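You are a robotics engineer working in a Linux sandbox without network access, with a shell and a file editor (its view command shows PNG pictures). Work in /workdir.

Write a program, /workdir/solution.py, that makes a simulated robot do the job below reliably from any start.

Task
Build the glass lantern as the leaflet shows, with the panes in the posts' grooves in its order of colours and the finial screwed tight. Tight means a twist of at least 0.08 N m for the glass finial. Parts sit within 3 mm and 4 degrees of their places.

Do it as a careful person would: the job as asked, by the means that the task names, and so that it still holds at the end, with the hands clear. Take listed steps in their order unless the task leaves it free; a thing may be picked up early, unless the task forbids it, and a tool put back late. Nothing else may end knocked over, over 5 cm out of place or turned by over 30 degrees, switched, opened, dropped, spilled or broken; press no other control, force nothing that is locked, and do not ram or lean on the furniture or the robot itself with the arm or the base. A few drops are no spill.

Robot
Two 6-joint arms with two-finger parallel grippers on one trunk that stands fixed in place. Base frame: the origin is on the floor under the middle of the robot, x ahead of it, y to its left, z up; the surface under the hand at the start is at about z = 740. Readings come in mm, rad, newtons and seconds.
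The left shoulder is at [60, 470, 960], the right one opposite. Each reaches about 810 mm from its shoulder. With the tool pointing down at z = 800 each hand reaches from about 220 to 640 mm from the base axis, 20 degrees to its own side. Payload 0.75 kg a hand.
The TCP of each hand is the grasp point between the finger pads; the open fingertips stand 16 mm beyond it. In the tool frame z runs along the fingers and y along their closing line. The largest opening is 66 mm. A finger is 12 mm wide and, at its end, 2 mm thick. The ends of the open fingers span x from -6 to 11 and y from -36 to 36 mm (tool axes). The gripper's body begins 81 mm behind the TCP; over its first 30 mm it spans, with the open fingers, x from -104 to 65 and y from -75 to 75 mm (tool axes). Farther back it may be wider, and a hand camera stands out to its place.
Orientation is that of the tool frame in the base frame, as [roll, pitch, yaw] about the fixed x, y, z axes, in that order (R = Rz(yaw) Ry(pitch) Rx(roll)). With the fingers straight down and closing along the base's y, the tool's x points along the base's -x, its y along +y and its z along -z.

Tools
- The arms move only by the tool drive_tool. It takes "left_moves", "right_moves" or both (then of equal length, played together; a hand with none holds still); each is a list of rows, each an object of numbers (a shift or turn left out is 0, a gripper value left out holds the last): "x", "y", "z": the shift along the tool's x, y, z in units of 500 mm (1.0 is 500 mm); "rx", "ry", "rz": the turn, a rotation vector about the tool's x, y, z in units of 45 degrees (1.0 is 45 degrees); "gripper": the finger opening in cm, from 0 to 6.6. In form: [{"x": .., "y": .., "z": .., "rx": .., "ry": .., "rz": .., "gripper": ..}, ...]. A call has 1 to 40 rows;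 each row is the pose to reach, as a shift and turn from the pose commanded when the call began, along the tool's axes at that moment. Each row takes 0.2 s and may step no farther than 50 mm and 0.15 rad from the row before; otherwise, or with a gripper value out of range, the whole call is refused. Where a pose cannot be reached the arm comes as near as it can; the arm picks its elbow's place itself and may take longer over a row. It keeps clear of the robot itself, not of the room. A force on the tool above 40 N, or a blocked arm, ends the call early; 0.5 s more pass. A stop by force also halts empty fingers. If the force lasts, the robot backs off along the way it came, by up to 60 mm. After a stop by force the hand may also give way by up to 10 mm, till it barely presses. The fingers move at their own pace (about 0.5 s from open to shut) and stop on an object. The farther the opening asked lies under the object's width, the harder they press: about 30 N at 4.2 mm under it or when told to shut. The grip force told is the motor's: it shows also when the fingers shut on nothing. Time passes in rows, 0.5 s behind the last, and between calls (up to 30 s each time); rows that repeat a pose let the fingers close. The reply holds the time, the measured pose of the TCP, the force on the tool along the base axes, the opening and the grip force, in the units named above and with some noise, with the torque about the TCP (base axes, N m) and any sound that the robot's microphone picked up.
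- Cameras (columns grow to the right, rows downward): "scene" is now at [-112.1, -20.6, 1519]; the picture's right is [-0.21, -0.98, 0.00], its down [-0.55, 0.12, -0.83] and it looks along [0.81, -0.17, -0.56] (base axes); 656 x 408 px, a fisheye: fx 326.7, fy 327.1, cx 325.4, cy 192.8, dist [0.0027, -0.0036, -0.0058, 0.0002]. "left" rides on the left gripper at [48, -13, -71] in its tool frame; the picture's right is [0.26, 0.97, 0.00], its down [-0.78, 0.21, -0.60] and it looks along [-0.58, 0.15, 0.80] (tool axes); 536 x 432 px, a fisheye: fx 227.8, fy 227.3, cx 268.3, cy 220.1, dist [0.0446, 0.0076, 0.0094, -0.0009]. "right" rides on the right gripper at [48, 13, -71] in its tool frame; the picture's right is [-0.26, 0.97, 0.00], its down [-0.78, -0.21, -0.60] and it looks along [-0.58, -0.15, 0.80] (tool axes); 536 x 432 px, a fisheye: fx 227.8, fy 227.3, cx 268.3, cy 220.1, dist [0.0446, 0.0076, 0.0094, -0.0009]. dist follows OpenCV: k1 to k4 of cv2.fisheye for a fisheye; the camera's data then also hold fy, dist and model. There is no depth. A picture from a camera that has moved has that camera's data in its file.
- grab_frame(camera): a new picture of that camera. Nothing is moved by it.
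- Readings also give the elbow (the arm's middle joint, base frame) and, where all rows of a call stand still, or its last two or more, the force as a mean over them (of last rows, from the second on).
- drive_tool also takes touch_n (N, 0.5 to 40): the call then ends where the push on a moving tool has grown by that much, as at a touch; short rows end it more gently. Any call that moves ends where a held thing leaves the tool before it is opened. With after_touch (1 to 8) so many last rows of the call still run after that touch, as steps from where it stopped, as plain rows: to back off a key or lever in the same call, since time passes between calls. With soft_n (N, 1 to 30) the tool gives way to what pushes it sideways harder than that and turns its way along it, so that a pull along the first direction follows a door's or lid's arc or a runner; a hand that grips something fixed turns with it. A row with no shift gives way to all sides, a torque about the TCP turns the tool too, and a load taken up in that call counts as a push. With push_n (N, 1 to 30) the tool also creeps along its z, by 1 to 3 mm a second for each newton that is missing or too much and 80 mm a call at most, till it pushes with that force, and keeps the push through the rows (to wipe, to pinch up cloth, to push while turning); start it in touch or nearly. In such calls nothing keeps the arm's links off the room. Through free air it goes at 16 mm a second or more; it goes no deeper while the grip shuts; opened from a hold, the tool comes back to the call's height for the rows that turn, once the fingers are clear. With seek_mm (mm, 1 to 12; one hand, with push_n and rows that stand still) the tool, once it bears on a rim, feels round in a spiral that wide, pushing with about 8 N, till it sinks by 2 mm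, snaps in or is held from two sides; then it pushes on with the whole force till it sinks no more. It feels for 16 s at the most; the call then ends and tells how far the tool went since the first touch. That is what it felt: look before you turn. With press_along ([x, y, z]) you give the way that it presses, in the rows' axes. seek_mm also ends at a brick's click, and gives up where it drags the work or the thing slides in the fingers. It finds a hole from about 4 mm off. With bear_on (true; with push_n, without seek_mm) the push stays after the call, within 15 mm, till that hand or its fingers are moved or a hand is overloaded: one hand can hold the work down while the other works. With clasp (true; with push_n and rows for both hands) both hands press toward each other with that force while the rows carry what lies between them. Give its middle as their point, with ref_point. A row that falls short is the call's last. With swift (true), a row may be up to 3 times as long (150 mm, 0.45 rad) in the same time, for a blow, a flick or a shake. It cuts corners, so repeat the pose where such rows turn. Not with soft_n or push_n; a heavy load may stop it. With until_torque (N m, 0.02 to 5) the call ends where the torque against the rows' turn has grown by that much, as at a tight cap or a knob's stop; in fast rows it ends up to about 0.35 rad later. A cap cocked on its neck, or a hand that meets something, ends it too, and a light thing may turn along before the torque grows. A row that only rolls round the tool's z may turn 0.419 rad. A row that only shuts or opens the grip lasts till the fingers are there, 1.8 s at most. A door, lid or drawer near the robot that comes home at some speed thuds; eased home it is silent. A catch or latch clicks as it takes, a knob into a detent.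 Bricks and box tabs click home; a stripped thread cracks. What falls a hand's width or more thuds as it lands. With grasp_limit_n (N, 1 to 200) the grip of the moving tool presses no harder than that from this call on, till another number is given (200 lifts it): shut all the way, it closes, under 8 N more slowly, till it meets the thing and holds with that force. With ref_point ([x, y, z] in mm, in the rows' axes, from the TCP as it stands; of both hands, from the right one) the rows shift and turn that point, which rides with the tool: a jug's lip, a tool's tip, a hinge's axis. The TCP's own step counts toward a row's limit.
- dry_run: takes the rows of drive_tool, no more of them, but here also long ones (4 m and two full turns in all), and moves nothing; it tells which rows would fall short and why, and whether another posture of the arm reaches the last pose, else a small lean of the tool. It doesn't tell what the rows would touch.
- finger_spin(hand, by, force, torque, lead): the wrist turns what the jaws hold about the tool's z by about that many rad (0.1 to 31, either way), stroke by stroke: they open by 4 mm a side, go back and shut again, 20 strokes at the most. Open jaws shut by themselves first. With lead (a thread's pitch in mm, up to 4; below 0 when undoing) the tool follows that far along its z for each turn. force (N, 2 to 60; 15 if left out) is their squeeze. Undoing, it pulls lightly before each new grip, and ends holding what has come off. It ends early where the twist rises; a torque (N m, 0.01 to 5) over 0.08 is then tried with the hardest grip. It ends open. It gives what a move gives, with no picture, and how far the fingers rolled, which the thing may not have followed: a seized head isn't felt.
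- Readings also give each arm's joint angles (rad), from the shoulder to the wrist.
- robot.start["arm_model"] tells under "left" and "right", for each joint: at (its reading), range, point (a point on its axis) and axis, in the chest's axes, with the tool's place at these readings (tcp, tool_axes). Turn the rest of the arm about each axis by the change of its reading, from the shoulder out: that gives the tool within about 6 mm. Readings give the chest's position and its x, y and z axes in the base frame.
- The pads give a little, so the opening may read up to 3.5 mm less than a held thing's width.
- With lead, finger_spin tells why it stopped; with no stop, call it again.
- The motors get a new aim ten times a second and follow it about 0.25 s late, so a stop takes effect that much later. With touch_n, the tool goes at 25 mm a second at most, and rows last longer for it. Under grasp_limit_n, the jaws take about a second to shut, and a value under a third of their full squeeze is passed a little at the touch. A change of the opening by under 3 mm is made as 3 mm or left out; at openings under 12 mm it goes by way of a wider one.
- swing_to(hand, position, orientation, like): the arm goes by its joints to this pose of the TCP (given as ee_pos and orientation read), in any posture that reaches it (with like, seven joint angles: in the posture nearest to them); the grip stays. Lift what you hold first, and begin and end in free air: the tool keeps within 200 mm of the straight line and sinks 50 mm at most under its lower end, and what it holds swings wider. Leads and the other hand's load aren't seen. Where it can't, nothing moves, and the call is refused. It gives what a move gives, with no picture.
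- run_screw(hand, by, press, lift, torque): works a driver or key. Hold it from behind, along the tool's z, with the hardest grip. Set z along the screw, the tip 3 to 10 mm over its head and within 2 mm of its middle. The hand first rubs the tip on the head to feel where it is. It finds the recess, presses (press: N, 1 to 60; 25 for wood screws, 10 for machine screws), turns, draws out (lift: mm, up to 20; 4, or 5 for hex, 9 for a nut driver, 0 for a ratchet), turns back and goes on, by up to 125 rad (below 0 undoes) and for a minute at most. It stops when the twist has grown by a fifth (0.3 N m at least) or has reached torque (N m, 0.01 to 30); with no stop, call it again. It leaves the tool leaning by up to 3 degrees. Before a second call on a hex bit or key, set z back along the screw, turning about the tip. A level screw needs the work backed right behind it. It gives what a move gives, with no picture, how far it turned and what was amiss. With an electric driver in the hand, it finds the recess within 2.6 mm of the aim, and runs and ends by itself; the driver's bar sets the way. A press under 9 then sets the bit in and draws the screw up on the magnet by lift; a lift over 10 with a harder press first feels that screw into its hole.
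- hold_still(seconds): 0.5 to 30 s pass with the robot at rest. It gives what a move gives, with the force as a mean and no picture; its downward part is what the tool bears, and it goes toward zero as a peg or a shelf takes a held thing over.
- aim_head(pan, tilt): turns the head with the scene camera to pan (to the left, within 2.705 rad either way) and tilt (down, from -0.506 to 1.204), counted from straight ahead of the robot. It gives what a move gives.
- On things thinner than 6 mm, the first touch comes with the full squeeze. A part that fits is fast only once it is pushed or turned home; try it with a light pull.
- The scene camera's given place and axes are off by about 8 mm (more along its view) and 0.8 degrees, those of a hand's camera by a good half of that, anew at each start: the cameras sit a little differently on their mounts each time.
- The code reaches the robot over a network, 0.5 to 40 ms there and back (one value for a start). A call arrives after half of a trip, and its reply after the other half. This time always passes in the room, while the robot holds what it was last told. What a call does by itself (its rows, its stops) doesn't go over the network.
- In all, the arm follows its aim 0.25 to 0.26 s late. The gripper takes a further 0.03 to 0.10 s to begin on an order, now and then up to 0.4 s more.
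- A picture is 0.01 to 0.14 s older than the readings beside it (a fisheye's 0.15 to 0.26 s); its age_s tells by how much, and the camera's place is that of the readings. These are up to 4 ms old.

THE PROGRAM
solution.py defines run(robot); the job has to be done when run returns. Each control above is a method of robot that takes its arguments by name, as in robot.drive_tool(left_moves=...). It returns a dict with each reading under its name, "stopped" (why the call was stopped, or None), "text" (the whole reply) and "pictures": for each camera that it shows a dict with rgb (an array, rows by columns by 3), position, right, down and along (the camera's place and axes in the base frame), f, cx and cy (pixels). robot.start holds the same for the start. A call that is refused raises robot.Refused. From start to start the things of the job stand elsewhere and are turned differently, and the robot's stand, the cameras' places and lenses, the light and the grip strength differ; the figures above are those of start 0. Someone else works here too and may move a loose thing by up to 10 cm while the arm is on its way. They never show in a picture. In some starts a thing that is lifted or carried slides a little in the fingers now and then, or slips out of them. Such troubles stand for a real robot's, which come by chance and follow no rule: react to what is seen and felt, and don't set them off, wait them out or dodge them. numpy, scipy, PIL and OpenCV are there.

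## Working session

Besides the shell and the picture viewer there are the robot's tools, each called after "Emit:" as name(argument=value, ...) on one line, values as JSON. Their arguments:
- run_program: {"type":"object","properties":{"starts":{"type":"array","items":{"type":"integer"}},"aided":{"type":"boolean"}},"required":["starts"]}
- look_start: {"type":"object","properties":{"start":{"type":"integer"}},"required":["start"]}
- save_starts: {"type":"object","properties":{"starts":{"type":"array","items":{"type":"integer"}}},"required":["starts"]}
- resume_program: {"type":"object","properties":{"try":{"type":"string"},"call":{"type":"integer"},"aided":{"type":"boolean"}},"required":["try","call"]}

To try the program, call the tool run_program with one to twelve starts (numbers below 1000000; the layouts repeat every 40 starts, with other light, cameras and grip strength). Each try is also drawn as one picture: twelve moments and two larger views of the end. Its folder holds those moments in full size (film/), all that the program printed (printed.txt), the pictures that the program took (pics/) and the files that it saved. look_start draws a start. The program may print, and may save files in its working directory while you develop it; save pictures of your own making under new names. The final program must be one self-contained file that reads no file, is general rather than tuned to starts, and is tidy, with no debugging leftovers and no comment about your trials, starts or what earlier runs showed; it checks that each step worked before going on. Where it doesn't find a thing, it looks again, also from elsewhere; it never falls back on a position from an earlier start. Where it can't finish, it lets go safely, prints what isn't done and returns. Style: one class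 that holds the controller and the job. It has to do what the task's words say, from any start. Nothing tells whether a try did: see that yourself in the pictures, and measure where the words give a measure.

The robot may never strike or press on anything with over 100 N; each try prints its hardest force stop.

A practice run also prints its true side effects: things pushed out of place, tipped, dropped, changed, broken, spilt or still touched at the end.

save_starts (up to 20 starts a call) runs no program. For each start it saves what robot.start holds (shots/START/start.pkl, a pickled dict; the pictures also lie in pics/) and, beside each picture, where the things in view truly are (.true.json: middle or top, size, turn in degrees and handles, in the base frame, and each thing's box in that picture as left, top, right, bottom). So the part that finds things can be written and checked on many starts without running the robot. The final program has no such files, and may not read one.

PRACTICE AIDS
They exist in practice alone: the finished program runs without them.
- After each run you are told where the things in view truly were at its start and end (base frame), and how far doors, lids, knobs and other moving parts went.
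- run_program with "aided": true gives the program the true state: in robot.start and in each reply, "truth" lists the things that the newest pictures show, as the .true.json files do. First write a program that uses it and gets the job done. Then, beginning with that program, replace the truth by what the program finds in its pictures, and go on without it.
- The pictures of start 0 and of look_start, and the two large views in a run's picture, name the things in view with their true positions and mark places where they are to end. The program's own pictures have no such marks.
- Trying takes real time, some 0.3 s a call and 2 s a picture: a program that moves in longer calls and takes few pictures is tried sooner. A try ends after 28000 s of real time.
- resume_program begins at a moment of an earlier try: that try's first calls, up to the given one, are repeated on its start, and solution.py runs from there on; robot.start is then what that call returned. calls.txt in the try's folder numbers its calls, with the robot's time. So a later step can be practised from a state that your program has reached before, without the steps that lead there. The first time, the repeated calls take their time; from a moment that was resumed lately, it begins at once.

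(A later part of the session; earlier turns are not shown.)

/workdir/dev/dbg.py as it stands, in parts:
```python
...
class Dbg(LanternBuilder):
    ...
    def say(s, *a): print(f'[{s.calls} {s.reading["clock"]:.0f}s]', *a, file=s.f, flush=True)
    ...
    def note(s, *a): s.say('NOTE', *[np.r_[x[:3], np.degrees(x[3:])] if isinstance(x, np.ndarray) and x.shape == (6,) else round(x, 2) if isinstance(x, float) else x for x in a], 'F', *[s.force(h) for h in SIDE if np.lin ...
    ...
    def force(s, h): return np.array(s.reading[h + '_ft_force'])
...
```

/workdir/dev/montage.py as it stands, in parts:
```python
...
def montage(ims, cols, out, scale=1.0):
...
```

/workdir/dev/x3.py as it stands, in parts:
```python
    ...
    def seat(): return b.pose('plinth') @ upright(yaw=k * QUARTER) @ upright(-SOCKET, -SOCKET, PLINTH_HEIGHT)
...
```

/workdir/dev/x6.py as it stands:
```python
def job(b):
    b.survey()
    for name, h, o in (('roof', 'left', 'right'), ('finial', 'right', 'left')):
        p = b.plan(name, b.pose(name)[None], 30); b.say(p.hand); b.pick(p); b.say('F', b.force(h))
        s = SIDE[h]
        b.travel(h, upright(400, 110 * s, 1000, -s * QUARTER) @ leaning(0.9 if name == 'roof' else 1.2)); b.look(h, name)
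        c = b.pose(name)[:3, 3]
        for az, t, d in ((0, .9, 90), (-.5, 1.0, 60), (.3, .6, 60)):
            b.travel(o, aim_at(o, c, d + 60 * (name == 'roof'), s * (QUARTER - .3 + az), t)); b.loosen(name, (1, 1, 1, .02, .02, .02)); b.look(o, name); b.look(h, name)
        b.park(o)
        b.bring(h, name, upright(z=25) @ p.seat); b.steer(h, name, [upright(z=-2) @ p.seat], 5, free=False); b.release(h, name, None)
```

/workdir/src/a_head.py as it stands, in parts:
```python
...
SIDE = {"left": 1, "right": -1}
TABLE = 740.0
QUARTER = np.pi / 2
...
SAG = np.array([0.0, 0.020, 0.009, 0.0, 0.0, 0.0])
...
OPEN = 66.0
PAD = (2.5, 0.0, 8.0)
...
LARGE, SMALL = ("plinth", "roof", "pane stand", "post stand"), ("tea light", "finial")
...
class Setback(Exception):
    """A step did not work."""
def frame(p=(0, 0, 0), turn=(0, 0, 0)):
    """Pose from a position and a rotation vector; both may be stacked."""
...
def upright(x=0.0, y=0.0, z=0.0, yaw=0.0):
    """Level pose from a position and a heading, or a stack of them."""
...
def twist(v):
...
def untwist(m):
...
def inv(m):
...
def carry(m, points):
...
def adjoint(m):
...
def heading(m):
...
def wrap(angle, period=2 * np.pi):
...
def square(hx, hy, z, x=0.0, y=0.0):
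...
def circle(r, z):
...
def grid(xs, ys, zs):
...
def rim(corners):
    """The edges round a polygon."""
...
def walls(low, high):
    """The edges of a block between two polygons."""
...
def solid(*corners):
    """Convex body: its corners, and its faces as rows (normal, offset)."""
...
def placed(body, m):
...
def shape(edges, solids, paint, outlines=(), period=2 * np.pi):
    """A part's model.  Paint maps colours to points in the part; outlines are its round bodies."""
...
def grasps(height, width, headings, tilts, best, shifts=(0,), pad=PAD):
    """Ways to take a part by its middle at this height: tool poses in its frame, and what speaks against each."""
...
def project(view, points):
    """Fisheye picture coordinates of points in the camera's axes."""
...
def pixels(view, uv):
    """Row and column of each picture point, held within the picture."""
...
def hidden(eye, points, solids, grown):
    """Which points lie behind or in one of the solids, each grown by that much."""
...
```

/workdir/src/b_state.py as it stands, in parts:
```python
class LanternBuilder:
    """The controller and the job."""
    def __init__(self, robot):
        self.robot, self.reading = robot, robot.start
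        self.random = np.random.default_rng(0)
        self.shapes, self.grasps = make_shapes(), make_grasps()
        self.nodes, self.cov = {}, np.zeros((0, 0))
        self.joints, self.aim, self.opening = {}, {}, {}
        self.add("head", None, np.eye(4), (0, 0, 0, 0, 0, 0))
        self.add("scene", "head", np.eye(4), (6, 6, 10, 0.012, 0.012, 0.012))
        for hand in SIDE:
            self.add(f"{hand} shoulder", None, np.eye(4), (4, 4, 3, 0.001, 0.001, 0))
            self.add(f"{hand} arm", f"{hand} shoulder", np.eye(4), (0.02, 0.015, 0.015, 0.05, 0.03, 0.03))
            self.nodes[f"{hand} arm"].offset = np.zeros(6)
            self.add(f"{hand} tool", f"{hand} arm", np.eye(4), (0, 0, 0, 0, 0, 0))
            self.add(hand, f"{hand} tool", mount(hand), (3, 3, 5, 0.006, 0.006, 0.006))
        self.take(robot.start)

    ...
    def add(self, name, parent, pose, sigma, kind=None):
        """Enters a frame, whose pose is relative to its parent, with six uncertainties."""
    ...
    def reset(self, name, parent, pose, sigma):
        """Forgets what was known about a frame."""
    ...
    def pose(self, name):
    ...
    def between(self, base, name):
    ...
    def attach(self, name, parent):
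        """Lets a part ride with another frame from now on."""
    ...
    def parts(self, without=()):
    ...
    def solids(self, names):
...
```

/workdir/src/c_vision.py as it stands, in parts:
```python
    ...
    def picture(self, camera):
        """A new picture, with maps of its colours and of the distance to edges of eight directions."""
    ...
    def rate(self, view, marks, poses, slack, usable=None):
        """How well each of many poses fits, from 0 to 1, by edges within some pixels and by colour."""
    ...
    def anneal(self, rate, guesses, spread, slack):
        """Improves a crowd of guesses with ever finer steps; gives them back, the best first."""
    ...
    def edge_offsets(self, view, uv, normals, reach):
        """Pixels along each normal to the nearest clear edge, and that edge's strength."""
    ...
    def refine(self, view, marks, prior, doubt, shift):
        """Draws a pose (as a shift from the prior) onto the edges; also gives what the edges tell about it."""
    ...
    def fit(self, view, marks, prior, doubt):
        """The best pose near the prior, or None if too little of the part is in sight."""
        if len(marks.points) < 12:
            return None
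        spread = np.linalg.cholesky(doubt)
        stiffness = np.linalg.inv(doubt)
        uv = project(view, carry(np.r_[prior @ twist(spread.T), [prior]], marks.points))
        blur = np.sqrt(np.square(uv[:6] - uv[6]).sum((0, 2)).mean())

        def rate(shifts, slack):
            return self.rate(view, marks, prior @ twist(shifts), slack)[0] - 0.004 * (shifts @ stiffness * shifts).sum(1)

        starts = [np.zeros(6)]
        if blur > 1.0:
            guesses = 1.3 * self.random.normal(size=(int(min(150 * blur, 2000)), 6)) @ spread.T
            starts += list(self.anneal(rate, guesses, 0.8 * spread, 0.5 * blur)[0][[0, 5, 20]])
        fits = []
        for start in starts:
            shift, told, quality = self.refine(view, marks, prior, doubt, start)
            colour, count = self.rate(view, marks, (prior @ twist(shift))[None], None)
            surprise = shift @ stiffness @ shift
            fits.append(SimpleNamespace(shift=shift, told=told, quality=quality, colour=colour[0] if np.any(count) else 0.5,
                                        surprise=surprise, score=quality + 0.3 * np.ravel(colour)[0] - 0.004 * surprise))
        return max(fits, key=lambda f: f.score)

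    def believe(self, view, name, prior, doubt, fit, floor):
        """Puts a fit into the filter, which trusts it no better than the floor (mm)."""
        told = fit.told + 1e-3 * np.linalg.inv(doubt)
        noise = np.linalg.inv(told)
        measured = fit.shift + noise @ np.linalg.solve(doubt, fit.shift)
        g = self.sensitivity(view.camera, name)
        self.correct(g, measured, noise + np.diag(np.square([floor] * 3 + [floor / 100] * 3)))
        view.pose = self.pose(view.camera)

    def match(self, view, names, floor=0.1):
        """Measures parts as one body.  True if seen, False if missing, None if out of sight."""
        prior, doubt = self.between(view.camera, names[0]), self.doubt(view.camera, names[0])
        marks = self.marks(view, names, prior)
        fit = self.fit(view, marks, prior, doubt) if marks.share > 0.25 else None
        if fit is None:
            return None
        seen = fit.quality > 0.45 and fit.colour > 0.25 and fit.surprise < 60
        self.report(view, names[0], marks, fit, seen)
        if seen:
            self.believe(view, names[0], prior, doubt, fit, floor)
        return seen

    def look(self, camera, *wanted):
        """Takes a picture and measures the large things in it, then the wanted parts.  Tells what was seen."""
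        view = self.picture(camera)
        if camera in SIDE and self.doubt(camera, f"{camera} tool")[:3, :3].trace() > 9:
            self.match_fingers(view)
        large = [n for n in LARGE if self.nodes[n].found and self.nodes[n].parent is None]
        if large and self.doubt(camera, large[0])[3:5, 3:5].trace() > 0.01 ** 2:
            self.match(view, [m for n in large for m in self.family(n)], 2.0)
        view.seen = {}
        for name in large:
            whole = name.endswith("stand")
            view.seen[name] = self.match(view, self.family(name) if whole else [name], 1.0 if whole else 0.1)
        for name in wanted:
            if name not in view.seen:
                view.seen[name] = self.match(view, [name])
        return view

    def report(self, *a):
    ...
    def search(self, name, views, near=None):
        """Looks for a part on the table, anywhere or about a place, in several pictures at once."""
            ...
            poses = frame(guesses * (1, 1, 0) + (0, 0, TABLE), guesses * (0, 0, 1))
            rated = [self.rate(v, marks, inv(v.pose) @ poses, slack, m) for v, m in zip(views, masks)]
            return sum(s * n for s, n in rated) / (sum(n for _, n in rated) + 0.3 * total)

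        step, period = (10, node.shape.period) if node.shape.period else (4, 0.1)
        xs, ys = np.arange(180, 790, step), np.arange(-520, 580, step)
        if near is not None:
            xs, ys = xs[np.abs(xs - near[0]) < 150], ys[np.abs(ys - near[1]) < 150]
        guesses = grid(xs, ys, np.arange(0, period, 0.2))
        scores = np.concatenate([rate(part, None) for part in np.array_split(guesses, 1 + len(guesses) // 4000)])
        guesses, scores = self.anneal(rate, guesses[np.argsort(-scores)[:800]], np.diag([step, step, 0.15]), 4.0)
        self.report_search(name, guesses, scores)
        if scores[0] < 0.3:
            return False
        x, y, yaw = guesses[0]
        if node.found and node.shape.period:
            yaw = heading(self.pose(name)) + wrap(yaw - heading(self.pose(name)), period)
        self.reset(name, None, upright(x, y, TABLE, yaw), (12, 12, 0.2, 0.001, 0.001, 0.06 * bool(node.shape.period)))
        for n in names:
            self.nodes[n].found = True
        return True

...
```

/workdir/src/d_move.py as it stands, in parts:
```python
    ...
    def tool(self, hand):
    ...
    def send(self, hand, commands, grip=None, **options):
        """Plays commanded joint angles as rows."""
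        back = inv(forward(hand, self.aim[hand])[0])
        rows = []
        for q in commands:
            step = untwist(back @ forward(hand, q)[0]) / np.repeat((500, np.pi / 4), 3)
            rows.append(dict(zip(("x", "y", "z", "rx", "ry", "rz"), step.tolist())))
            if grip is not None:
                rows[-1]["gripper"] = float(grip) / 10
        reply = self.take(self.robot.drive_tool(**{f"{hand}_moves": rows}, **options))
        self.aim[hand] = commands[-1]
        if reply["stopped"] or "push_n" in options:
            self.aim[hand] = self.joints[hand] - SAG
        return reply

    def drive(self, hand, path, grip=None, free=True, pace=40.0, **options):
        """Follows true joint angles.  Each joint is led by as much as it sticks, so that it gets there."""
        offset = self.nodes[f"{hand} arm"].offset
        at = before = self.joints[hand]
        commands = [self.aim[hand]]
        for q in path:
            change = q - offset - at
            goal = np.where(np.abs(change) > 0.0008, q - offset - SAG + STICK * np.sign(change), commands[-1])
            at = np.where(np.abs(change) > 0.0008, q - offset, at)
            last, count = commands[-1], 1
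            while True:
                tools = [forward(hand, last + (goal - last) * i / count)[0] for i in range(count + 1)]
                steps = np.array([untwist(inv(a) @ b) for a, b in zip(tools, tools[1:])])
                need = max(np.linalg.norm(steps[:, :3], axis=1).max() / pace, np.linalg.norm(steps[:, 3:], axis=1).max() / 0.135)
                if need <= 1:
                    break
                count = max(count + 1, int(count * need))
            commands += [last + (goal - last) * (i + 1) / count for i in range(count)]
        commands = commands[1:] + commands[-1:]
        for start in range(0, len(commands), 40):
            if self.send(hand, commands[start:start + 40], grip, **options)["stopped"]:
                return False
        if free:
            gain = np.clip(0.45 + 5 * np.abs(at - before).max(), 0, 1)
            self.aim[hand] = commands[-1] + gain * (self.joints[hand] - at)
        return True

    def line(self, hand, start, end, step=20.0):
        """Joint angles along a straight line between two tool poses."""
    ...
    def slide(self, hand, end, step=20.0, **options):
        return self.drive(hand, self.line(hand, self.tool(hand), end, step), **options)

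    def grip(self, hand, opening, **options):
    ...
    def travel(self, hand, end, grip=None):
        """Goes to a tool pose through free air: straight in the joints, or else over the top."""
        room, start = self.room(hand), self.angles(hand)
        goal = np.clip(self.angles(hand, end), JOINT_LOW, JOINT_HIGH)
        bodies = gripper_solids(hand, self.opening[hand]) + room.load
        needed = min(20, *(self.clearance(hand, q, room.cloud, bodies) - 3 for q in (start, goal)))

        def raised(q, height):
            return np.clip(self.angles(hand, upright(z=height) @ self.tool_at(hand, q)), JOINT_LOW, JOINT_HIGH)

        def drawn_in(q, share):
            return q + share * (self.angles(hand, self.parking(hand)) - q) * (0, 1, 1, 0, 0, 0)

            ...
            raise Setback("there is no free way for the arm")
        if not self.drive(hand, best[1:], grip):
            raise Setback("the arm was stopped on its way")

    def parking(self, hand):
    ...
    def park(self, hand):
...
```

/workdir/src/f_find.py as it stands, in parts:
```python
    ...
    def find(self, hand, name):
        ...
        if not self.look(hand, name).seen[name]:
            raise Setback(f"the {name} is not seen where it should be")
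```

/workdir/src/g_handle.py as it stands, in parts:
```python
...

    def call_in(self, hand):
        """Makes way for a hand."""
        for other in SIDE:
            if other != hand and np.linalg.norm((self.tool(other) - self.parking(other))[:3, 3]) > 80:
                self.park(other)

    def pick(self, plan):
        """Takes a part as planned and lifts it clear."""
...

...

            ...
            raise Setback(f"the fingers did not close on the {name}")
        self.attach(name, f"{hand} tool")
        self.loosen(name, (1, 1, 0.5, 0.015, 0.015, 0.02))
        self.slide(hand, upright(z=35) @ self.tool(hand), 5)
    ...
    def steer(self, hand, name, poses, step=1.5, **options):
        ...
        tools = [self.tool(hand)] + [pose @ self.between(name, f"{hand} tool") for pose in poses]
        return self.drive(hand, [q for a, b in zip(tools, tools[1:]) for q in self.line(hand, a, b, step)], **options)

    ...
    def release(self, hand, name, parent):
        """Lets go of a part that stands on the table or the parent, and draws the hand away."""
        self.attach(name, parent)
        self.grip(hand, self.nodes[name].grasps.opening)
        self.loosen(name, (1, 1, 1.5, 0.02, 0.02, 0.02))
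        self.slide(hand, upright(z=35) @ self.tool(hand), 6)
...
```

View /workdir/tmp/m.png

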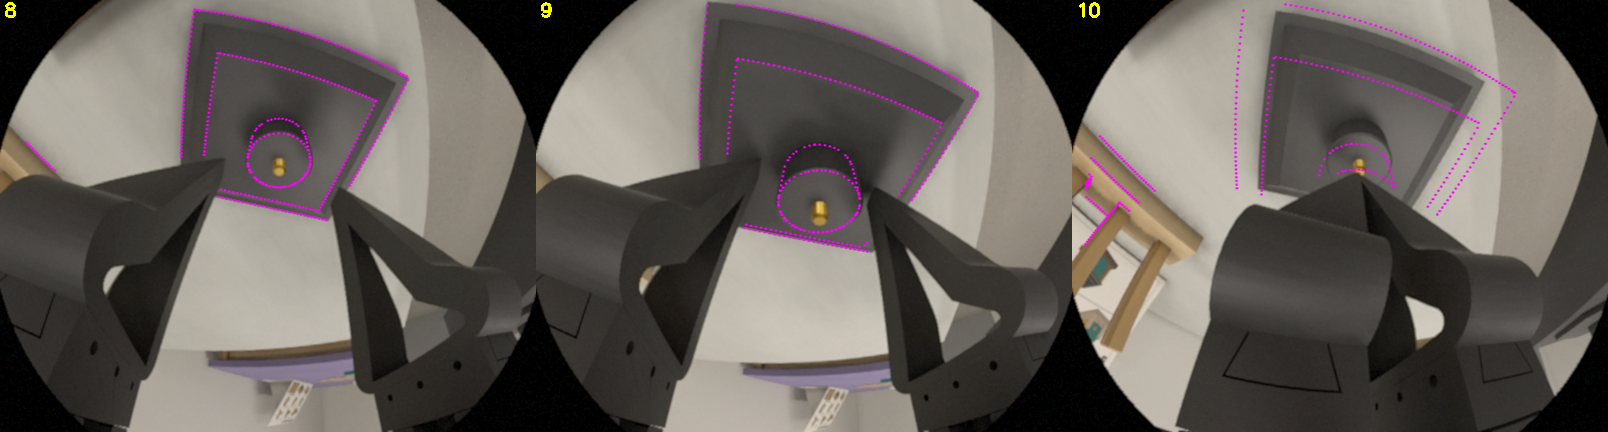

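```bash
cd /workdir; python - <<'E'
s=open('src/c_vision.py').read()
a=s.index('    def match(self'); b=s.index('    def look(')
s=s[:a]+'''    def match(self, view, names, floor=0.1, jumped=False):
        """Measures parts as one body.  True if seen, False if missing, None if out of sight."""
        node = self.nodes[names[0]]
        prior, doubt = self.between(view.camera, names[0]), self.doubt(view.camera, names[0])
        marks = self.marks(view, names, prior)
        fit = self.fit(view, marks, prior, doubt) if marks.share > 0.25 else None
        if fit is None:
            return None
        if not jumped and (fit.quality < 0.55 or node.parent in TOOLS):
            jump = self.jump(names[0])
            other = self.fit(view, marks, prior, doubt + jump)
            if other.score > fit.score + 0.04 and other.quality > 0.5:
                self.note("jump", names[0], other.shift, fit.score, other.score)
                node.pose = node.pose @ twist(jump @ np.linalg.solve(doubt + jump, other.shift))
                self.cov[node.slot, node.slot] += jump
                return self.match(view, names, floor, True)
        seen = fit.quality > 0.45 and fit.colour > 0.25 and fit.surprise < 60
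        self.report(view, names[0], marks, fit, seen)
        if seen:
            self.believe(view, names[0], prior, doubt, fit, floor)
        return seen

    def jump(self, name):
        """How far a part may have gone unnoticed: slid between the fingers, been pushed, or rocked in its seat."""
        node = self.nodes[name]
        if node.parent in TOOLS:
            spread = adjoint(inv(node.pose) @ frame(PAD)) * (3, 0.3, 7, 0.01, 0.08, 0.01)
        elif node.parent is None:
            spread = np.diag((6, 6, 0, 0, 0, 0.06 * bool(node.shape.period)))
        else:
            spread = np.diag((1, 1, 2, 0.04, 0.04, 0.04))
        return spread @ spread.T

'''+s[b:]
open('src/c_vision.py','w').write(s)
s=open('src/a_head.py').read()
s=s.replace('''TABLE = 740.0''','''TOOLS = [f"{hand} tool" for hand in SIDE]
TABLE = 740.0''')
open('src/a_head.py','w').write(s)
E
cat > dev/re.py_ <<'E'
E
rm dev/re.py_; cat > dev/rv.py <<'E'
# reload a recorded look offline
import sys,glob,json,pickle,time
src=''.join(open(f).read() for f in sorted(glob.glob('/workdir/src/[a-z]_*.py'))); exec(compile(src,'src','exec'))
np.set_printoptions(precision=2,suppress=True,linewidth=200)
ST=pickle.load(open('/workdir/shots/0/start.pkl','rb'))
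def deg(d): return np.r_[d[:3],np.degrees(d[3:])]
def load(run,i,after=False):
    d=pickle.load(open(f'/workdir/runs/{run}/v{i:03d}.pkl','rb')); s=pickle.loads(d['before'])
    b=LanternBuilder(SimpleNamespace(start=ST,grab_frame=lambda camera:{'pictures':{camera:d['data']}})); vars(b).update(s)
    for n,node in b.nodes.items():
        kind=n if n in b.shapes else n.split()[0]; node.shape,node.grasps=b.shapes.get(kind),b.grasps.get(kind)
        if after: node.pose=inv(d['poses'][node.parent])@d['poses'][n] if node.parent else d['poses'][n]
    b.log=[]; b.report=lambda v,n,m,ft,seen: b.log.append(f"{n} {len(m.points)} q{ft.quality:.2f} c{ft.colour:.2f} s{ft.surprise:.0f}{'' if seen else ' NO'}")
    b.note=lambda *a: b.log.append(' '.join(str(deg(x).round(1) if np.shape(x)==(6,) else round(x,2) if isinstance(x,float) else x) for x in a))
    b.d=d; return b,d['camera']
def draw(b,view,sc=2,crop=None,names=None,gamma=.7):
    im=cv2.resize((255*(b.d['data']['rgb'][:,:,::-1]/255.)**gamma).astype(np.uint8),None,fx=sc,fy=sc,interpolation=cv2.INTER_CUBIC)
    for n in b.parts() if names is None else names:
        P=b.between(view.camera,n); m=b.marks(view,[n],P)
        for u in (project(view,carry(P,m.points))+.5)*sc-.5: cv2.circle(im,(int(u[0]*16),int(u[1]*16)),12,(255,0,255),-1,cv2.LINE_AA,4)
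    if isinstance(crop,tuple):
        n,z,r=crop; c=project(view,carry(b.between(view.camera,n),np.array([[0,0,z]])))[0]; c=np.clip(c,r,np.array(view.open.shape[::-1])-r).astype(int); crop=[*(c-r),*(c+r)]
    if crop: im=np.ascontiguousarray(im[int(crop[1]*sc):int(crop[3]*sc),int(crop[0]*sc):int(crop[2]*sc)])
    return im
from montage import montage
def show(ims,cols): montage(ims,cols,'/workdir/tmp/m.png')
E
cd dev; python - <<'E'
from rv import *
for i in (16,19,24,25,26,27,30):
    b,c=load('013_start70',i); n='post 1' if i>20 else 'tea light'; t=time.time(); v=b.look(c,n); print(i,b.log[-2:],round(time.time()-t,2))
ims=[]
for i in (8,9,10,12):
    b,c=load('013_start67',i,True); v=b.picture(c); ims.append(draw(b,v,4,('finial',14,55)))
b,c=load('013_start70',19,True); v=b.picture(c); ims.append(draw(b,v,8,[20,160,75,215+10][:2]+[75,215]))
show(ims,5)
E
```

```text
16 ['tea light 138 q0.76 c0.40 s2'] 0.3
19 ['pane stand 143 q0.55 c0.61 s1', 'tea light 139 q0.84 c0.53 s0'] 0.24
24 ['post stand 156 q0.69 c0.74 s4', 'post 1 317 q0.80 c0.61 s5'] 0.19
25 ['post stand 117 q0.72 c0.87 s12', 'post 1 317 q0.73 c0.73 s1'] 0.3
26 ['jump post 1 [ -0.3   1.5 -13.6   0.9   0.2   0.9] 0.93 1.04', 'post 1 294 q0.87 c0.84 s1'] 0.3
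27 ['jump post 1 [-0.4  1.  -8.1  0.3  0.2  0.1] 0.97 1.06', 'post 1 305 q0.82 c0.83 s0'] 0.28
30 ['jump post 1 [-0.4  2.9 -7.6  2.   0.3  0.1] 1.01 1.06', 'post 1 311 q0.82 c0.82 s0'] 0.31
```

View /workdir/tmp/m.png

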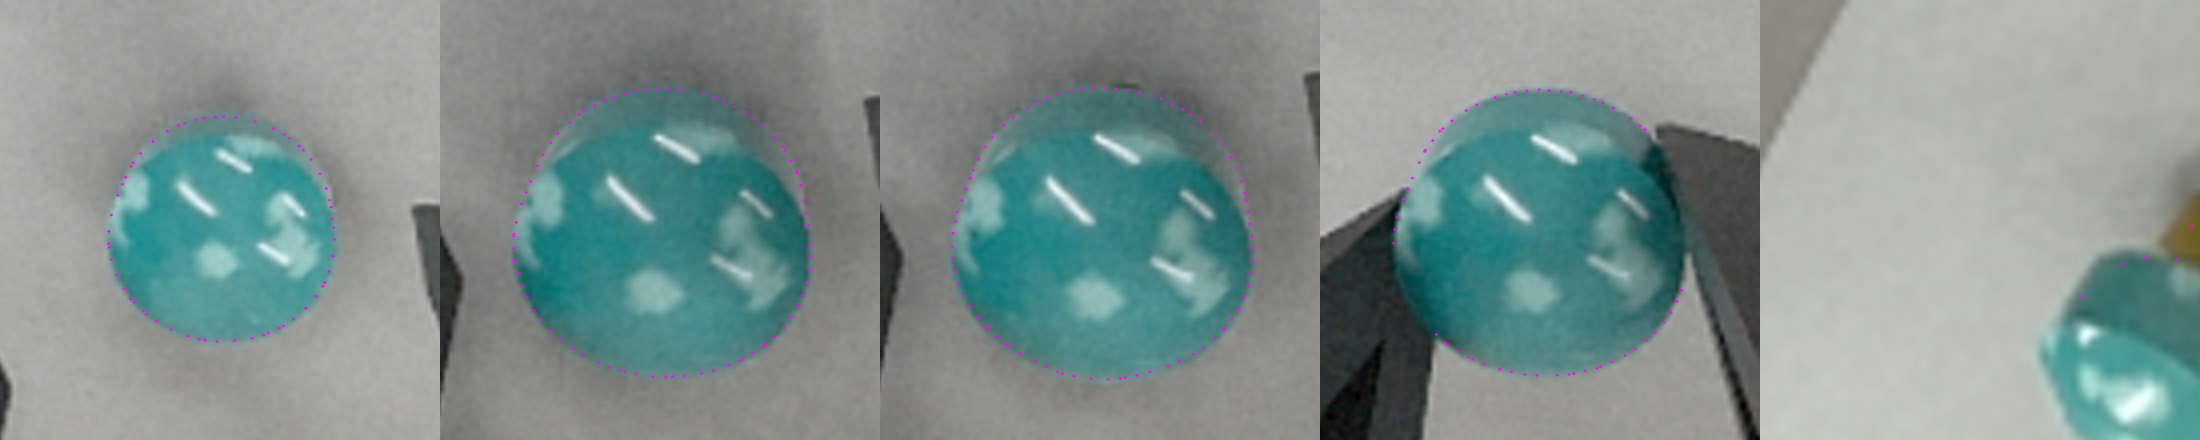

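```bash
cd /workdir; python - <<'E'
s=open('src/c_vision.py').read()
a=s.index('        starts = [np.zeros(6)]\n        if blur'); b=s.index('    def believe(')
s=s[:a]+'''        def settle(start):
            shift, told, quality = self.refine(view, marks, prior, doubt, start)
            colour, count = self.rate(view, marks, (prior @ twist(shift))[None], None)
            colour, surprise = colour[0] if np.any(count) else 0.5, shift @ stiffness @ shift
            return SimpleNamespace(shift=shift, told=told, quality=quality, colour=colour, surprise=surprise,
                                   score=quality + 0.3 * colour - 0.004 * surprise)

        best = settle(np.zeros(6))
        if blur > 1.0:
            guesses = 1.3 * self.random.normal(size=(int(min(150 * blur, 2000)), 6)) @ spread.T
            starts = list(self.anneal(rate, guesses, 0.8 * spread, 0.5 * blur)[0][[0, 10]])
            lengthwise = best.shift + np.outer(np.linspace(-3, 3, 90), np.eye(6)[2] * np.sqrt(doubt[2, 2]))
            starts.append(lengthwise[rate(lengthwise, 2.0).argmax()])
            best = max([best] + [settle(start) for start in starts], key=lambda f: f.score)
        return best

'''+s[b:]
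s=s.replace('''        guesses = grid(xs, ys, np.arange(0, period, 0.2))
''','''        guesses = grid(xs, ys, heading(self.pose(name)) + np.arange(-period / 2, period / 2, 0.2))
''').replace('''        if node.found and node.shape.period:
            yaw = heading(self.pose(name)) + wrap(yaw - heading(self.pose(name)), period)
''','')
open('src/c_vision.py','w').write(s)

s=open('src/d_move.py').read()
s=s.replace('''        if reply["stopped"] or "push_n" in options:
            self.aim[hand] = self.joints[hand] - SAG
        return reply
''','''        if reply["stopped"]:
            self.aim[hand] = self.joints[hand] - SAG
            raise Setback(reply["stopped"])
''')
s=s.replace('''            if self.send(hand, commands[start:start + 40], grip, **options)["stopped"]:
                return False
''','''            self.send(hand, commands[start:start + 40], grip, **options)
''').replace('''(self.joints[hand] - at)
        return True
''','''(self.joints[hand] - at)
''').replace('''        if not self.drive(hand, best[1:], grip):
            raise Setback("the arm was stopped on its way")
''','''        self.drive(hand, best[1:], grip)
''').replace("        return self.drive(hand, self.line(","        self.drive(hand, self.line(")
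open('src/d_move.py','w').write(s)

s=open('src/f_find.py').read()
s+='''    def review(self):
        """Looks the table over afresh, with both arms aside, and searches for what is not where it was."""
        views = [self.look(camera, *[n for n in SMALL if self.nodes[n].parent is None]) for camera in ("scene", *SIDE)]
        for name in LARGE + SMALL:
            if self.nodes[name].parent is None:
                seen = [view.seen[name] for view in views]
                if name in self.doubtful or seen.count(True) <= seen.count(False):
                    if not self.search(name, views):
                        raise Setback(f"the {name} cannot be found")
        self.doubtful.clear()

'''
s=s.replace('''            raise Setback(f"the {name} is not seen where it should be")''','''            self.doubtful.add(name)
            raise Setback(f"the {name} is not seen where it should be")''')
open('src/f_find.py','w').write(s)
s=open('src/b_state.py').read()
s=s.replace('''        self.joints, self.aim, self.opening = {}, {}, {}
''','''        self.joints, self.aim, self.opening = {}, {}, {}
        self.doubtful, self.held = set(), None
''')
open('src/b_state.py','w').write(s)

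s=open('src/g_handle.py').read()
s=s.replace('''        self.attach(name, f"{hand} tool")
''','''        plan.origin = self.nodes[name].parent, self.nodes[name].pose
        self.held = plan
        self.attach(name, f"{hand} tool")
''').replace('''        self.attach(name, parent)
        self.grip(''','''        self.attach(name, parent)
        self.held = None
        self.grip(''').replace("        return self.drive(hand, [q for","        self.drive(hand, [q for")
open('src/g_handle.py','w').write(s)
s=open('src/h_job.py').read()
s+='''    def recover(self):
        """Gets the hands clear after a setback and finds out where things are now."""
        plan = self.held
        if plan and self.opening[plan.hand] < self.nodes[plan.name].grasps.width - 4:
            self.held = None
            self.reset(plan.name, *plan.origin, (2, 2, 0.5, 0.02, 0.02, 0.03))
            self.doubtful.add(plan.name)
        for hand in SIDE:
            if not self.is_parked(hand):
                if not self.held:
                    self.grip(hand, min(self.opening[hand] + 16, OPEN))
                self.slide(hand, upright(z=40) @ self.tool(hand), 8)
                self.park(hand)
        self.review()

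    def attempt(self, step):
        for _ in range(4):
            try:
                return step()
            except Setback as trouble:
                self.note("SETBACK", trouble)
                self.recover()
        raise Setback("gave up")

'''
open('src/h_job.py','w').write(s)
s=open('src/g_handle.py').read()
s=s.replace('''    def call_in(self, hand):''','''    def is_parked(self, hand):
        return np.linalg.norm((self.tool(hand) - self.parking(hand))[:3, 3]) < 80

    def call_in(self, hand):''').replace("np.linalg.norm((self.tool(other) - self.parking(other))[:3, 3]) > 80","not self.is_parked(other)")
open('src/g_handle.py','w').write(s)
s=open('dev/x6.py').read()
s=s.replace("p = b.plan(name, b.pose(name)[None], 30); b.say(p.hand); b.pick(p); b.say('F', b.force(h))","b.attempt(lambda: b.pick(b.plan(name, b.pose(name)[None], 30))); p = b.held; b.say('F', b.force(h))")
open('dev/x6.py','w').write(s)
E
cd dev; python - <<'E'
from rv import *
for i in (24,25,26,27,30):
    b,c=load('013_start70',i); n='post 1' if i>20 else 'tea light'; t=time.time(); v=b.look(c,n); print(i,b.log[-2:],round(time.time()-t,2))
E
./mk.sh "dev/xc.py dev/x6.py"
```

```text
24 ['post stand 156 q0.69 c0.74 s4', 'post 1 317 q0.80 c0.61 s5'] 0.22
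25 ['post stand 117 q0.72 c0.87 s12', 'post 1 317 q0.74 c0.74 s2'] 0.32
26 ['jump post 1 [  0.2  -0.3 -15.1  -0.5  -0.1   0.8] 0.93 1.09', 'post 1 288 q0.88 c0.83 s1'] 0.32
27 ['jump post 1 [-0.4  1.  -8.1  0.3  0.2  0.1] 0.97 1.06', 'post 1 305 q0.82 c0.84 s0'] 0.3
30 ['jump post 1 [ -0.4   3.2 -11.3   2.2   0.3   0. ] 1.01 1.06', 'post 1 301 q0.83 c0.85 s0'] 0.33
1304 solution.py
```

Emit:
run_program(starts=[47,87])

```text
start 47: the program ran to its end; ended at 124 s after 66 calls; force stops 0; side effects: none; picture: runs/015_start47/film.png
truly, at the start (base frame, mm): lantern plinth middle [363.0, 52.0, 755.0], turned 82.0 degrees; grooved corner post middle [555.0, 251.0, 812.0], turned -85.0 degrees; grooved corner post middle [560.0, 197.0, 812.0], turned -85.0 degrees; grooved corner post middle [564.0, 142.0, 812.0], turned 5.0 degrees; grooved corner post middle [569.0, 87.0, 812.0], turned -175.0 degrees; teal lantern pane middle [530.0, -135.0, 802.0], turned -93.0 degrees; yellow lantern pane middle [450.0, -130.0, 802.0], turned -93.0 degrees; red lantern pane middle [520.0, -246.0, 802.0], turned -93.0 degrees; blue lantern pane middle [443.0, -242.0, 802.0], turned -93.0 degrees; battery tea light middle [478.0, 3.0, 759.0], turned -165.0 degrees; lantern roof middle [329.0, 233.0, 765.0], turned -129.0 degrees; glass finial middle [286.0, -197.0, 754.0], turned 38.0 degrees; post stand middle [562.0, 169.0, 751.0], turned -85.0 degrees; pane stand middle [485.0, -188.0, 753.0], turned -93.0 degrees
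truly, at the end (base frame, mm): lantern plinth middle [363.0, 52.0, 755.0], turned 82.0 degrees; grooved corner post middle [555.0, 251.0, 812.0], turned -85.0 degrees; grooved corner post middle [560.0, 197.0, 812.0], turned -85.0 degrees; grooved corner post middle [564.0, 142.0, 812.0], turned 5.0 degrees; grooved corner post middle [569.0, 87.0, 812.0], turned -175.0 degrees; teal lantern pane middle [530.0, -135.0, 802.0], turned -93.0 degrees; yellow lantern pane middle [450.0, -130.0, 802.0], turned -93.0 degrees; red lantern pane middle [520.0, -246.0, 802.0], turned -93.0 degrees; blue lantern pane middle [443.0, -242.0, 802.0], turned -93.0 degrees; battery tea light middle [478.0, 3.0, 759.0], turned -165.0 degrees; lantern roof middle [332.0, 232.0, 765.0], turned -129.0 degrees; glass finial middle [280.0, -199.0, 754.0], turned 37.0 degrees; pane stand middle [485.0, -188.0, 753.0], turned -93.0 degrees

start 87: the program ran to its end; ended at 125 s after 68 calls; force stops 0; side effects: none; picture: runs/015_start87/film.png
truly, at the start (base frame, mm): lantern plinth middle [363.0, 52.0, 755.0], turned 82.0 degrees; grooved corner post middle [555.0, 251.0, 812.0], turned -85.0 degrees; grooved corner post middle [560.0, 197.0, 812.0], turned -85.0 degrees; grooved corner post middle [564.0, 142.0, 812.0], turned 5.0 degrees; grooved corner post middle [569.0, 87.0, 812.0], turned -175.0 degrees; teal lantern pane middle [530.0, -135.0, 802.0], turned -93.0 degrees; yellow lantern pane middle [450.0, -130.0, 802.0], turned -93.0 degrees; red lantern pane middle [520.0, -246.0, 802.0], turned -93.0 degrees; blue lantern pane middle [443.0, -242.0, 802.0], turned -93.0 degrees; battery tea light middle [478.0, 3.0, 759.0], turned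 -165.0 degrees; lantern roof middle [329.0, 233.0, 765.0], turned -129.0 degrees; glass finial middle [286.0, -197.0, 754.0], turned 38.0 degrees; pane stand middle [485.0, -188.0, 753.0], turned -93.0 degrees; post stand middle [562.0, 169.0, 751.0], turned -85.0 degrees
truly, at the end (base frame, mm): lantern plinth middle [363.0, 52.0, 755.0], turned 82.0 degrees; grooved corner post middle [555.0, 251.0, 812.0], turned -85.0 degrees; grooved corner post middle [560.0, 197.0, 812.0], turned -85.0 degrees; grooved corner post middle [564.0, 142.0, 812.0], turned 5.0 degrees; grooved corner post middle [569.0, 87.0, 812.0], turned -175.0 degrees; teal lantern pane middle [530.0, -135.0, 802.0], turned -93.0 degrees; yellow lantern pane middle [450.0, -130.0, 802.0], turned -93.0 degrees; red lantern pane middle [520.0, -246.0, 802.0], turned -93.0 degrees; blue lantern pane middle [443.0, -242.0, 802.0], turned -93.0 degrees; battery tea light middle [478.0, 3.0, 759.0], turned -165.0 degrees; lantern roof middle [332.0, 233.0, 765.0], turned -129.0 degrees; glass finial middle [291.0, -191.0, 754.0], turned 44.0 degrees; pane stand middle [485.0, -188.0, 753.0], turned -93.0 degrees
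```

```bash
cd /workdir; for s in 47 87; do grep "NOTE\|REPLY\| F \[" runs/015_start$s/dbg.txt | cut -c1-170; done; grep "look" runs/015_start87/dbg.txt | tail -24 | awk '{printf "%s%s ", $4,substr($5,1,1)}'; cd dev; python - <<'E'
from rv import *
import re
ims=[]
for run in ('015_start87',):
  for l in open(f'../runs/{run}/dbg.txt'):
    m=re.search(r'look (\d+) (\w+)',l)
    if not m: continue
    b,c=load(run,int(m[1]),True)
    for n,h,r,sc in (('roof','right',120,2),('finial','left',48,5)):
        if c==h and b.nodes[n].parent: v=b.picture(c); ims.append(draw(b,v,sc,(n,12,r),[] if len(ims)%3 else [n],.5))
show(ims,3)
E
```

```text
[19 34s] NOTE pick roof [-0.1  0.4  0.5 -0.1  0.1  0.1] F [-0.5 -0.4  0.5]
[20 35s] NOTE width 30.8 33.1 F [-0.9 -0.5  2.7]
[22 38s] F [-0.5  0.  -3.8]
[24 42s] NOTE jump roof [-0.2 -0.3 -0.3  0.3 -0.3 -0.1] 0.86 0.92 F [ 0.4  0.3 -2.3]
[26 47s] NOTE jump roof [-5.2 -4.4  3.2 -0.7  1.8  0.2] 0.77 0.85 F [ 0.  -0.5 -2.8] [-1.5 -1.7 -0.1]
[27 47s] NOTE jump roof [ 4.3  5.2 -3.4  0.6 -1.5 -0.1] 0.67 0.87 F [ 0.  -0.5 -2.8] [-1.5 -1.7 -0.1]
[30 50s] NOTE jump roof [ 0.3 -0.3 -0.3 -0.3 -1.2  0.2] 0.86 0.92 F [ 0.8  0.  -2.1] [1.1 0.2 0.2]
[33 56s] NOTE jump roof [-1.3  0.4  0.9  1.  -1.5  0.4] 0.76 0.9 F [ 1.  -0.6 -1.9] [3.5 3.3 1.7]
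[46 85s] NOTE pick finial [-1.5  0.8  1.1  0.1 -0.1  0.1] F [0.  0.3 0.1]
[47 87s] NOTE width 26.2 32.6 F [0.3 1.  2.4]
[49 89s] F [ 0.4 -0.8 -2. ]
[53 100s] NOTE jump finial [ 3.8 -0.3 -5.8  0.   1.1 -0.1] 0.76 0.93 F [-1.5  2.2  0. ] [-0.5  0.7 -0.1]
[54 100s] NOTE jump finial [-5.7  0.4  5.7  0.5  3.4 -0. ] 0.66 0.94 F [-1.5  2.2  0. ] [-0.5  0.7 -0.1]
[56 102s] NOTE jump finial [ 3.1  0.6 -3.6  0.6 -3.4  0.1] 0.91 1.07 F [ 0.8 -0.6  1.8] [ 0.4  0.1 -0.1]
[57 102s] NOTE jump finial [-2.6 -0.   3.6  0.4  2.2 -0.1] 0.72 0.93 F [ 0.8 -0.6  1.8] [ 0.4  0.1 -0.1]
[59 107s] NOTE jump finial [ 1.8 -1.9 -4.4 -0.  -4.2  0.3] 0.75 0.9 F [ 3.3 -4.2  1.5] [-0.1  0.2  0.2]
[60 107s] NOTE jump finial [-0.8  1.1  5.1 -0.4 -2.3 -0.3] 0.66 0.9 F [ 3.3 -4.2  1.5] [-0.1  0.2  0.2]
[63 119s] NOTE jump pane stand [-0.2 -2.3 -0.3 -0.   0.   1.1] 0.68 0.72 F [ 0.6  0.9 -0.3]
[19 33s] NOTE pick roof [ 1.1  0.8 -0.2 -0.2 -0.1  0.2] F [ 0.2 -0.8  1.3]
[20 35s] NOTE width 30.8 32.6 F [-0.7 -0.2  3.5]
[22 37s] F [ 0.1  0.4 -2.9]
[24 42s] NOTE jump roof [-0.2 -0.3 -0.4  0.4 -0.1 -0.1] 0.9 0.98 F [-0.3 -0.2 -3.5]
[26 47s] NOTE jump roof [-3.1 -2.3 -0.2 -0.9  1.8 -0.5] 0.95 1.0 F [ 0.6 -0.3 -2.5] [-1.5 -0.8 -0.1]
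[27 47s] NOTE jump roof [ 2.3  2.6  0.2  1.  -1.5  0.7] 0.82 0.97 F [ 0.6 -0.3 -2.5] [-1.5 -0.8 -0.1]
[48 86s] NOTE pick finial [-0.6 -0.2  1.2 -0.1 -0.1  0.1] F [-0.4 -1.6 -1.2]
[49 87s] NOTE width 26.4 32.6 F [-0.6 -0.5  0. ]
[51 90s] F [ 0.7 -0.6 -1.2]
[53 96s] NOTE jump finial [ 1.3 -0.  -0.6 -0.1 -3.7 -0.2] 1.0 1.07 F [ 0.  -0.7  0.5]
[55 101s] NOTE jump finial [ 3.1  0.  -5.2  0.1  1.8  0. ] 0.75 0.86 F [-1.5  1.2  0.1] [ 0.4 -1.1  0. ]
[56 101s] NOTE jump finial [-3.7 -0.3  6.1 -0.1 -4.3  0. ] 0.75 0.97 F [-1.5  1.2  0.1] [ 0.4 -1.1  0. ]
[58 104s] NOTE jump finial [ 1.   0.4 -3.3 -0.6  3.1  0.1] 0.8 0.89 F [ 0.2 -0.1  0.8] [ 0.  -0.3 -0.7]
[59 104s] NOTE jump finial [-0.7 -0.1  3.4  0.2 -5.2 -0.2] 0.91 1.07 F [ 0.2 -0.1  0.8] [ 0.  -0.3 -0.7]
[61 108s] NOTE jump finial [ 3.3 -1.2 -7.3 -0.5  1.4 -0.1] 0.76 0.98 F [ 3.3 -4.3  1.7] [-1.1 -0.4 -1.2]
[62 108s] NOTE jump finial [-3.7  0.6  7.2 -0.1 -1.3  0.1] 0.8 1.12 F [ 3.3 -4.3  1.7] [-1.1 -0.4 -1.2]
8l 9l 10l 11l 12r 13l 14r 15l 16r 17l 18l 19r 20r 21r 22r 23r 24r 25l 26r 27l 28r 29l 30r 31r 
```

View /workdir/tmp/m.png

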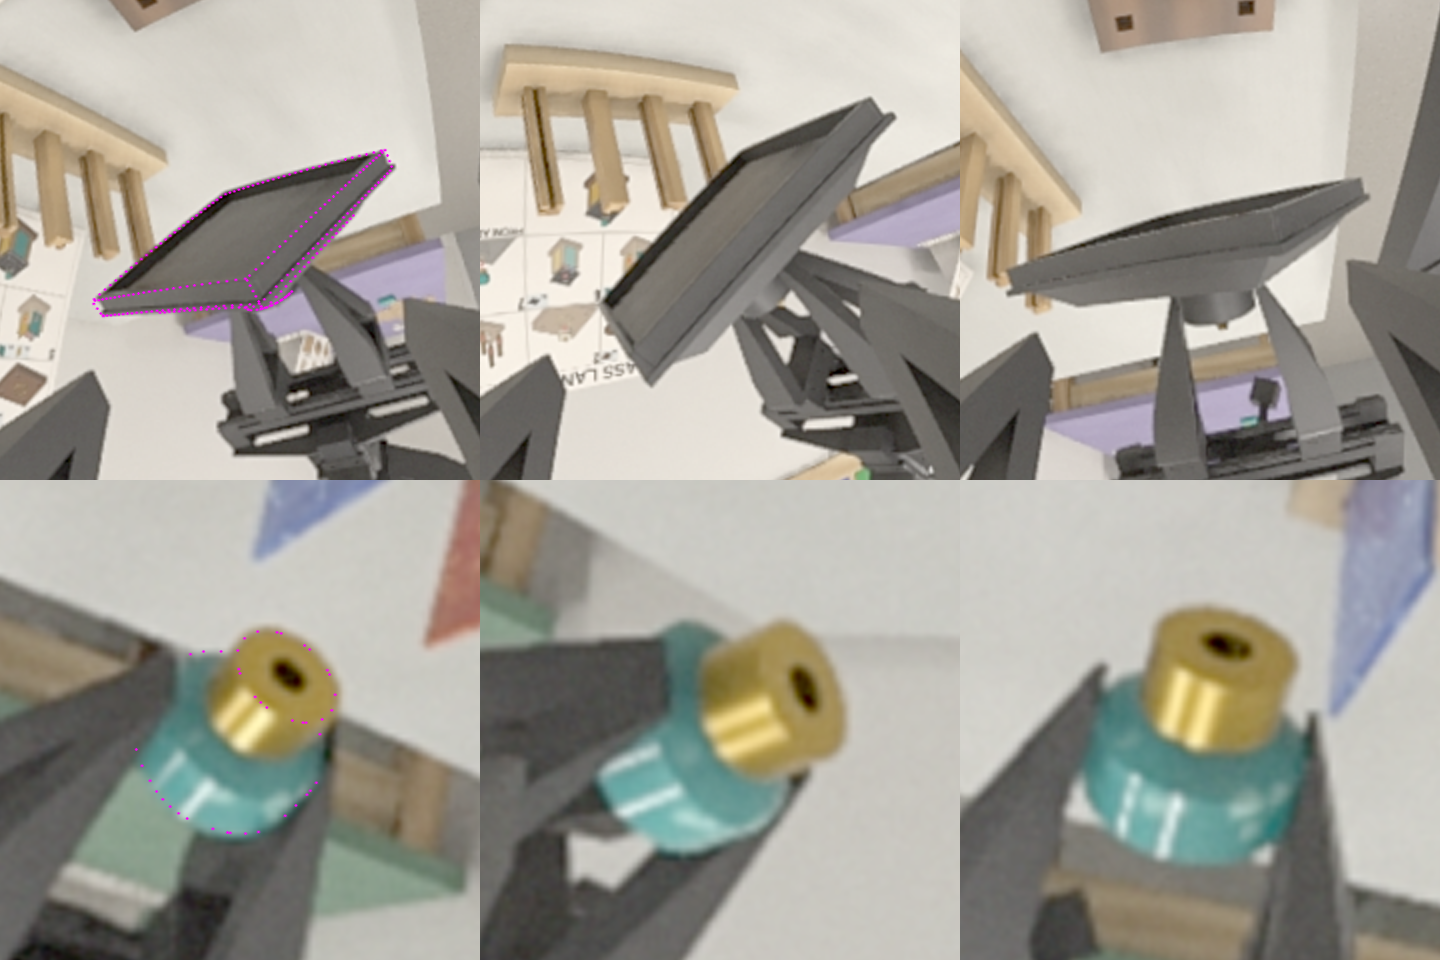

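```bash
cd /workdir/dev; cat > sf.py <<'E'
# shape fitter
from rv import *
import re
def views(runs,name,test=lambda b,c:True):
    out=[]
    for run in runs:
        for l in open(f'../runs/{run}/dbg.txt'):
            m=re.search(r'look (\d+) (left|right)',l)
            if not m or not re.search(name+r' \d+ q',l) or 'NO' in l: continue
            b,c=load(run,int(m[1]),True)
            if np.linalg.norm(b.between(c,name)[:3,3])<200 and test(b,c): b.v=b.picture(c); b.id=(run,int(m[1]),c); out.append(b)
    return out
def fitshape(make,p,name,B,fixed=(),sig=None,iters=8):
    keys=[k for k in p if k not in fixed]; P=[b.between(b.v.camera,name) for b in B]; P0=[x.copy() for x in P]
    for it in range(iters):
        sh=make(**p); alt=[make(**{**p,k:p[k]+.02}) for k in keys]; n=len(keys); H=np.eye(n)*.05; g=np.zeros(n); S=[]; Q=[]
        for b,T,T0 in zip(B,P,P0):
            v=b.v; eye=inv(T)[:3,3]
            orders=[cv2.convexHull(np.float32(project(v,carry(T,c))),returnPoints=False)[:,0] for c in sh[2]]
            E=lambda s: np.concatenate(s[0]+[rim(c[o]) for c,o in zip(s[2],orders)])
            e=E(sh); L=np.linalg.norm(np.diff(project(v,carry(T,e)),axis=1)[:,0],axis=1)+1e-6; ends=np.cumsum(L); at=np.arange(1,ends[-1],2.); i=np.searchsorted(ends,at); t=((ends[i]-at)/L[i])[:,None]
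            pt=lambda e:e[i,1]*(1-t)+e[i,0]*t
            X=pt(e); back=inv(v.pose@T)
            keep=~hidden(eye,X,sh[1],-.15)&~hidden(eye,X,[placed(s,back) for s in v.robot],1.5)&~hidden(eye,X,[placed(s,back) for s in b.solids(b.parts([name]))],-.3)&v.open[pixels(v,project(v,carry(T,X)))]
            uv=project(v,carry(T,X)); run=project(v,carry(T,X+.01*(e[i,1]-e[i,0])))-uv; N=run[:,::-1]*(-1,1)/(np.linalg.norm(run,axis=1)[:,None]+1e-12)
            reach=5 if it<2 else 3 if it<5 else 1.5
            off,st=b.edge_offsets(v,uv,N,reach); w=keep*np.clip((st-1.5)/4,0,1)/(1+(off/(.45*reach))**2)**2
            nu=np.array([.01]*3+[1e-4]*3); Jp=(((project(v,carry(T@twist(np.diag(nu)),X))-uv)*N).sum(2)/nu[:,None]).T
            Js=np.array([((project(v,carry(T,pt(E(a))))-uv)*N).sum(1)/.02 for a in alt]).T
            K=np.diag(1/np.square(sig(b) if sig else [5,5,5,.05,.05,.05])); A=Jp.T@(Jp*w[:,None])+K; Bm=Jp.T@(Js*w[:,None]); c=Jp.T@(w*off)-K@untwist(inv(T0)@T)
            Ai=np.linalg.inv(A); H+=Js.T@(Js*w[:,None])-Bm.T@Ai@Bm; g+=Js.T@(w*off)-Bm.T@Ai@c; S.append((Ai,Bm,c)); b.uv=uv[keep]; Q.append(np.mean(((st>3)*np.exp(-off**2))[keep]))
        d=np.linalg.solve(H,g)
        for k,x in zip(keys,d): p[k]+=x
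        P=[T@twist(Ai@(c-Bm@d)) for T,(Ai,Bm,c) in zip(P,S)]
    print({k:(round(float(p[k]),2),round(float(s),2)) for k,s in zip(keys,np.sqrt(np.diag(np.linalg.inv(H))))},np.round(Q,2))
    for b,T,T0 in zip(B,P,P0): b.shift=deg(untwist(inv(T0)@T))
def pic(b,r,sc):
    im=cv2.resize((255*(b.d['data']['rgb'][:,:,::-1]/255.)**.55).astype(np.uint8),None,fx=sc,fy=sc,interpolation=cv2.INTER_CUBIC)
    for u in (b.uv[::2]+.5)*sc-.5: cv2.circle(im,(int(u[0]*16),int(u[1]*16)),12,(255,0,255),-1,cv2.LINE_AA,4)
    c=np.clip(b.uv.mean(0),r,np.array([536,432])-r).astype(int); return np.ascontiguousarray(im[(c[1]-r)*sc:(c[1]+r)*sc,(c[0]-r)*sc:(c[0]+r)*sc])
E
cat > s1.py <<'E'
from sf import *
def roof(h,so,si,zs,zt,sb,f,zf,r,zb,rs,top,zc):
    sq=lambda a,z:square(a,a,z); boss=np.r_[circle(r,zf),circle(r,zb)]; stud=np.r_[circle(rs,zb),circle(rs,top)]
    walls_=[solid(carry(upright(yaw=k*QUARTER),np.r_[square((so-si)/2,so,0,(so+si)/2),square((so-si)/2,so,zc,(so+si)/2)])) for k in range(4)]
    return [walls(sq(h,zs),sq(h,zt)),rim(sq(so,0)),rim(sq(si,0)),rim(sq(si,zc)),rim(sq(sb,zt)),rim(sq(f,zf)),rim(circle(r,zb)),rim(circle(rs,top))],walls_+[solid(sq(h,zs),sq(h,zt)),solid(sq(sb,zt),sq(f,zf)),solid(boss),solid(stud)],[boss,stud]
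B=views(['015_start47','015_start87','014_start47'],'roof'); print(len(B))
p=dict(h=58.,so=55.5,si=53.5,zs=8.,zt=11.,sb=54.,f=39.8,zf=23.6,r=15.3,zb=42.7,rs=2.3,top=51.,zc=8.)
fitshape(roof,p,'roof',B,fixed=('h',),iters=12,sig=lambda b:[5,5,5,.05,.05,.05] if b.nodes['roof'].parent else [3,3,.5,.005,.005,.05])
R=[b for b in B if b.id[2]=='right' and b.nodes['roof'].parent][-3:]+[b for b in B if b.id[2]=='left'][1:3]+[b for b in B if b.id[2]=='right' and b.nodes['roof'].parent][1:2]
show([pic(b,135,2) for b in R],3)
E
python s1.py
```

```text
21
{'so': (55.07, 0.22), 'si': (55.19, 0.18), 'zs': (8.28, 0.07), 'zt': (10.55, 0.09), 'sb': (52.22, 0.01), 'f': (39.79, 0.01), 'zf': (23.42, 0.09), 'r': (16.03, 0.01), 'zb': (42.53, 0.09), 'rs': (2.26, 0.02), 'top': (50.77, 0.1), 'zc': (7.8, 0.06)} [0.81 0.82 0.85 0.75 0.75 0.74 0.52 0.75 0.85 0.85 0.85 0.85 0.8  0.81 0.85 0.81 0.67 0.81 0.85 0.83 0.75]
```

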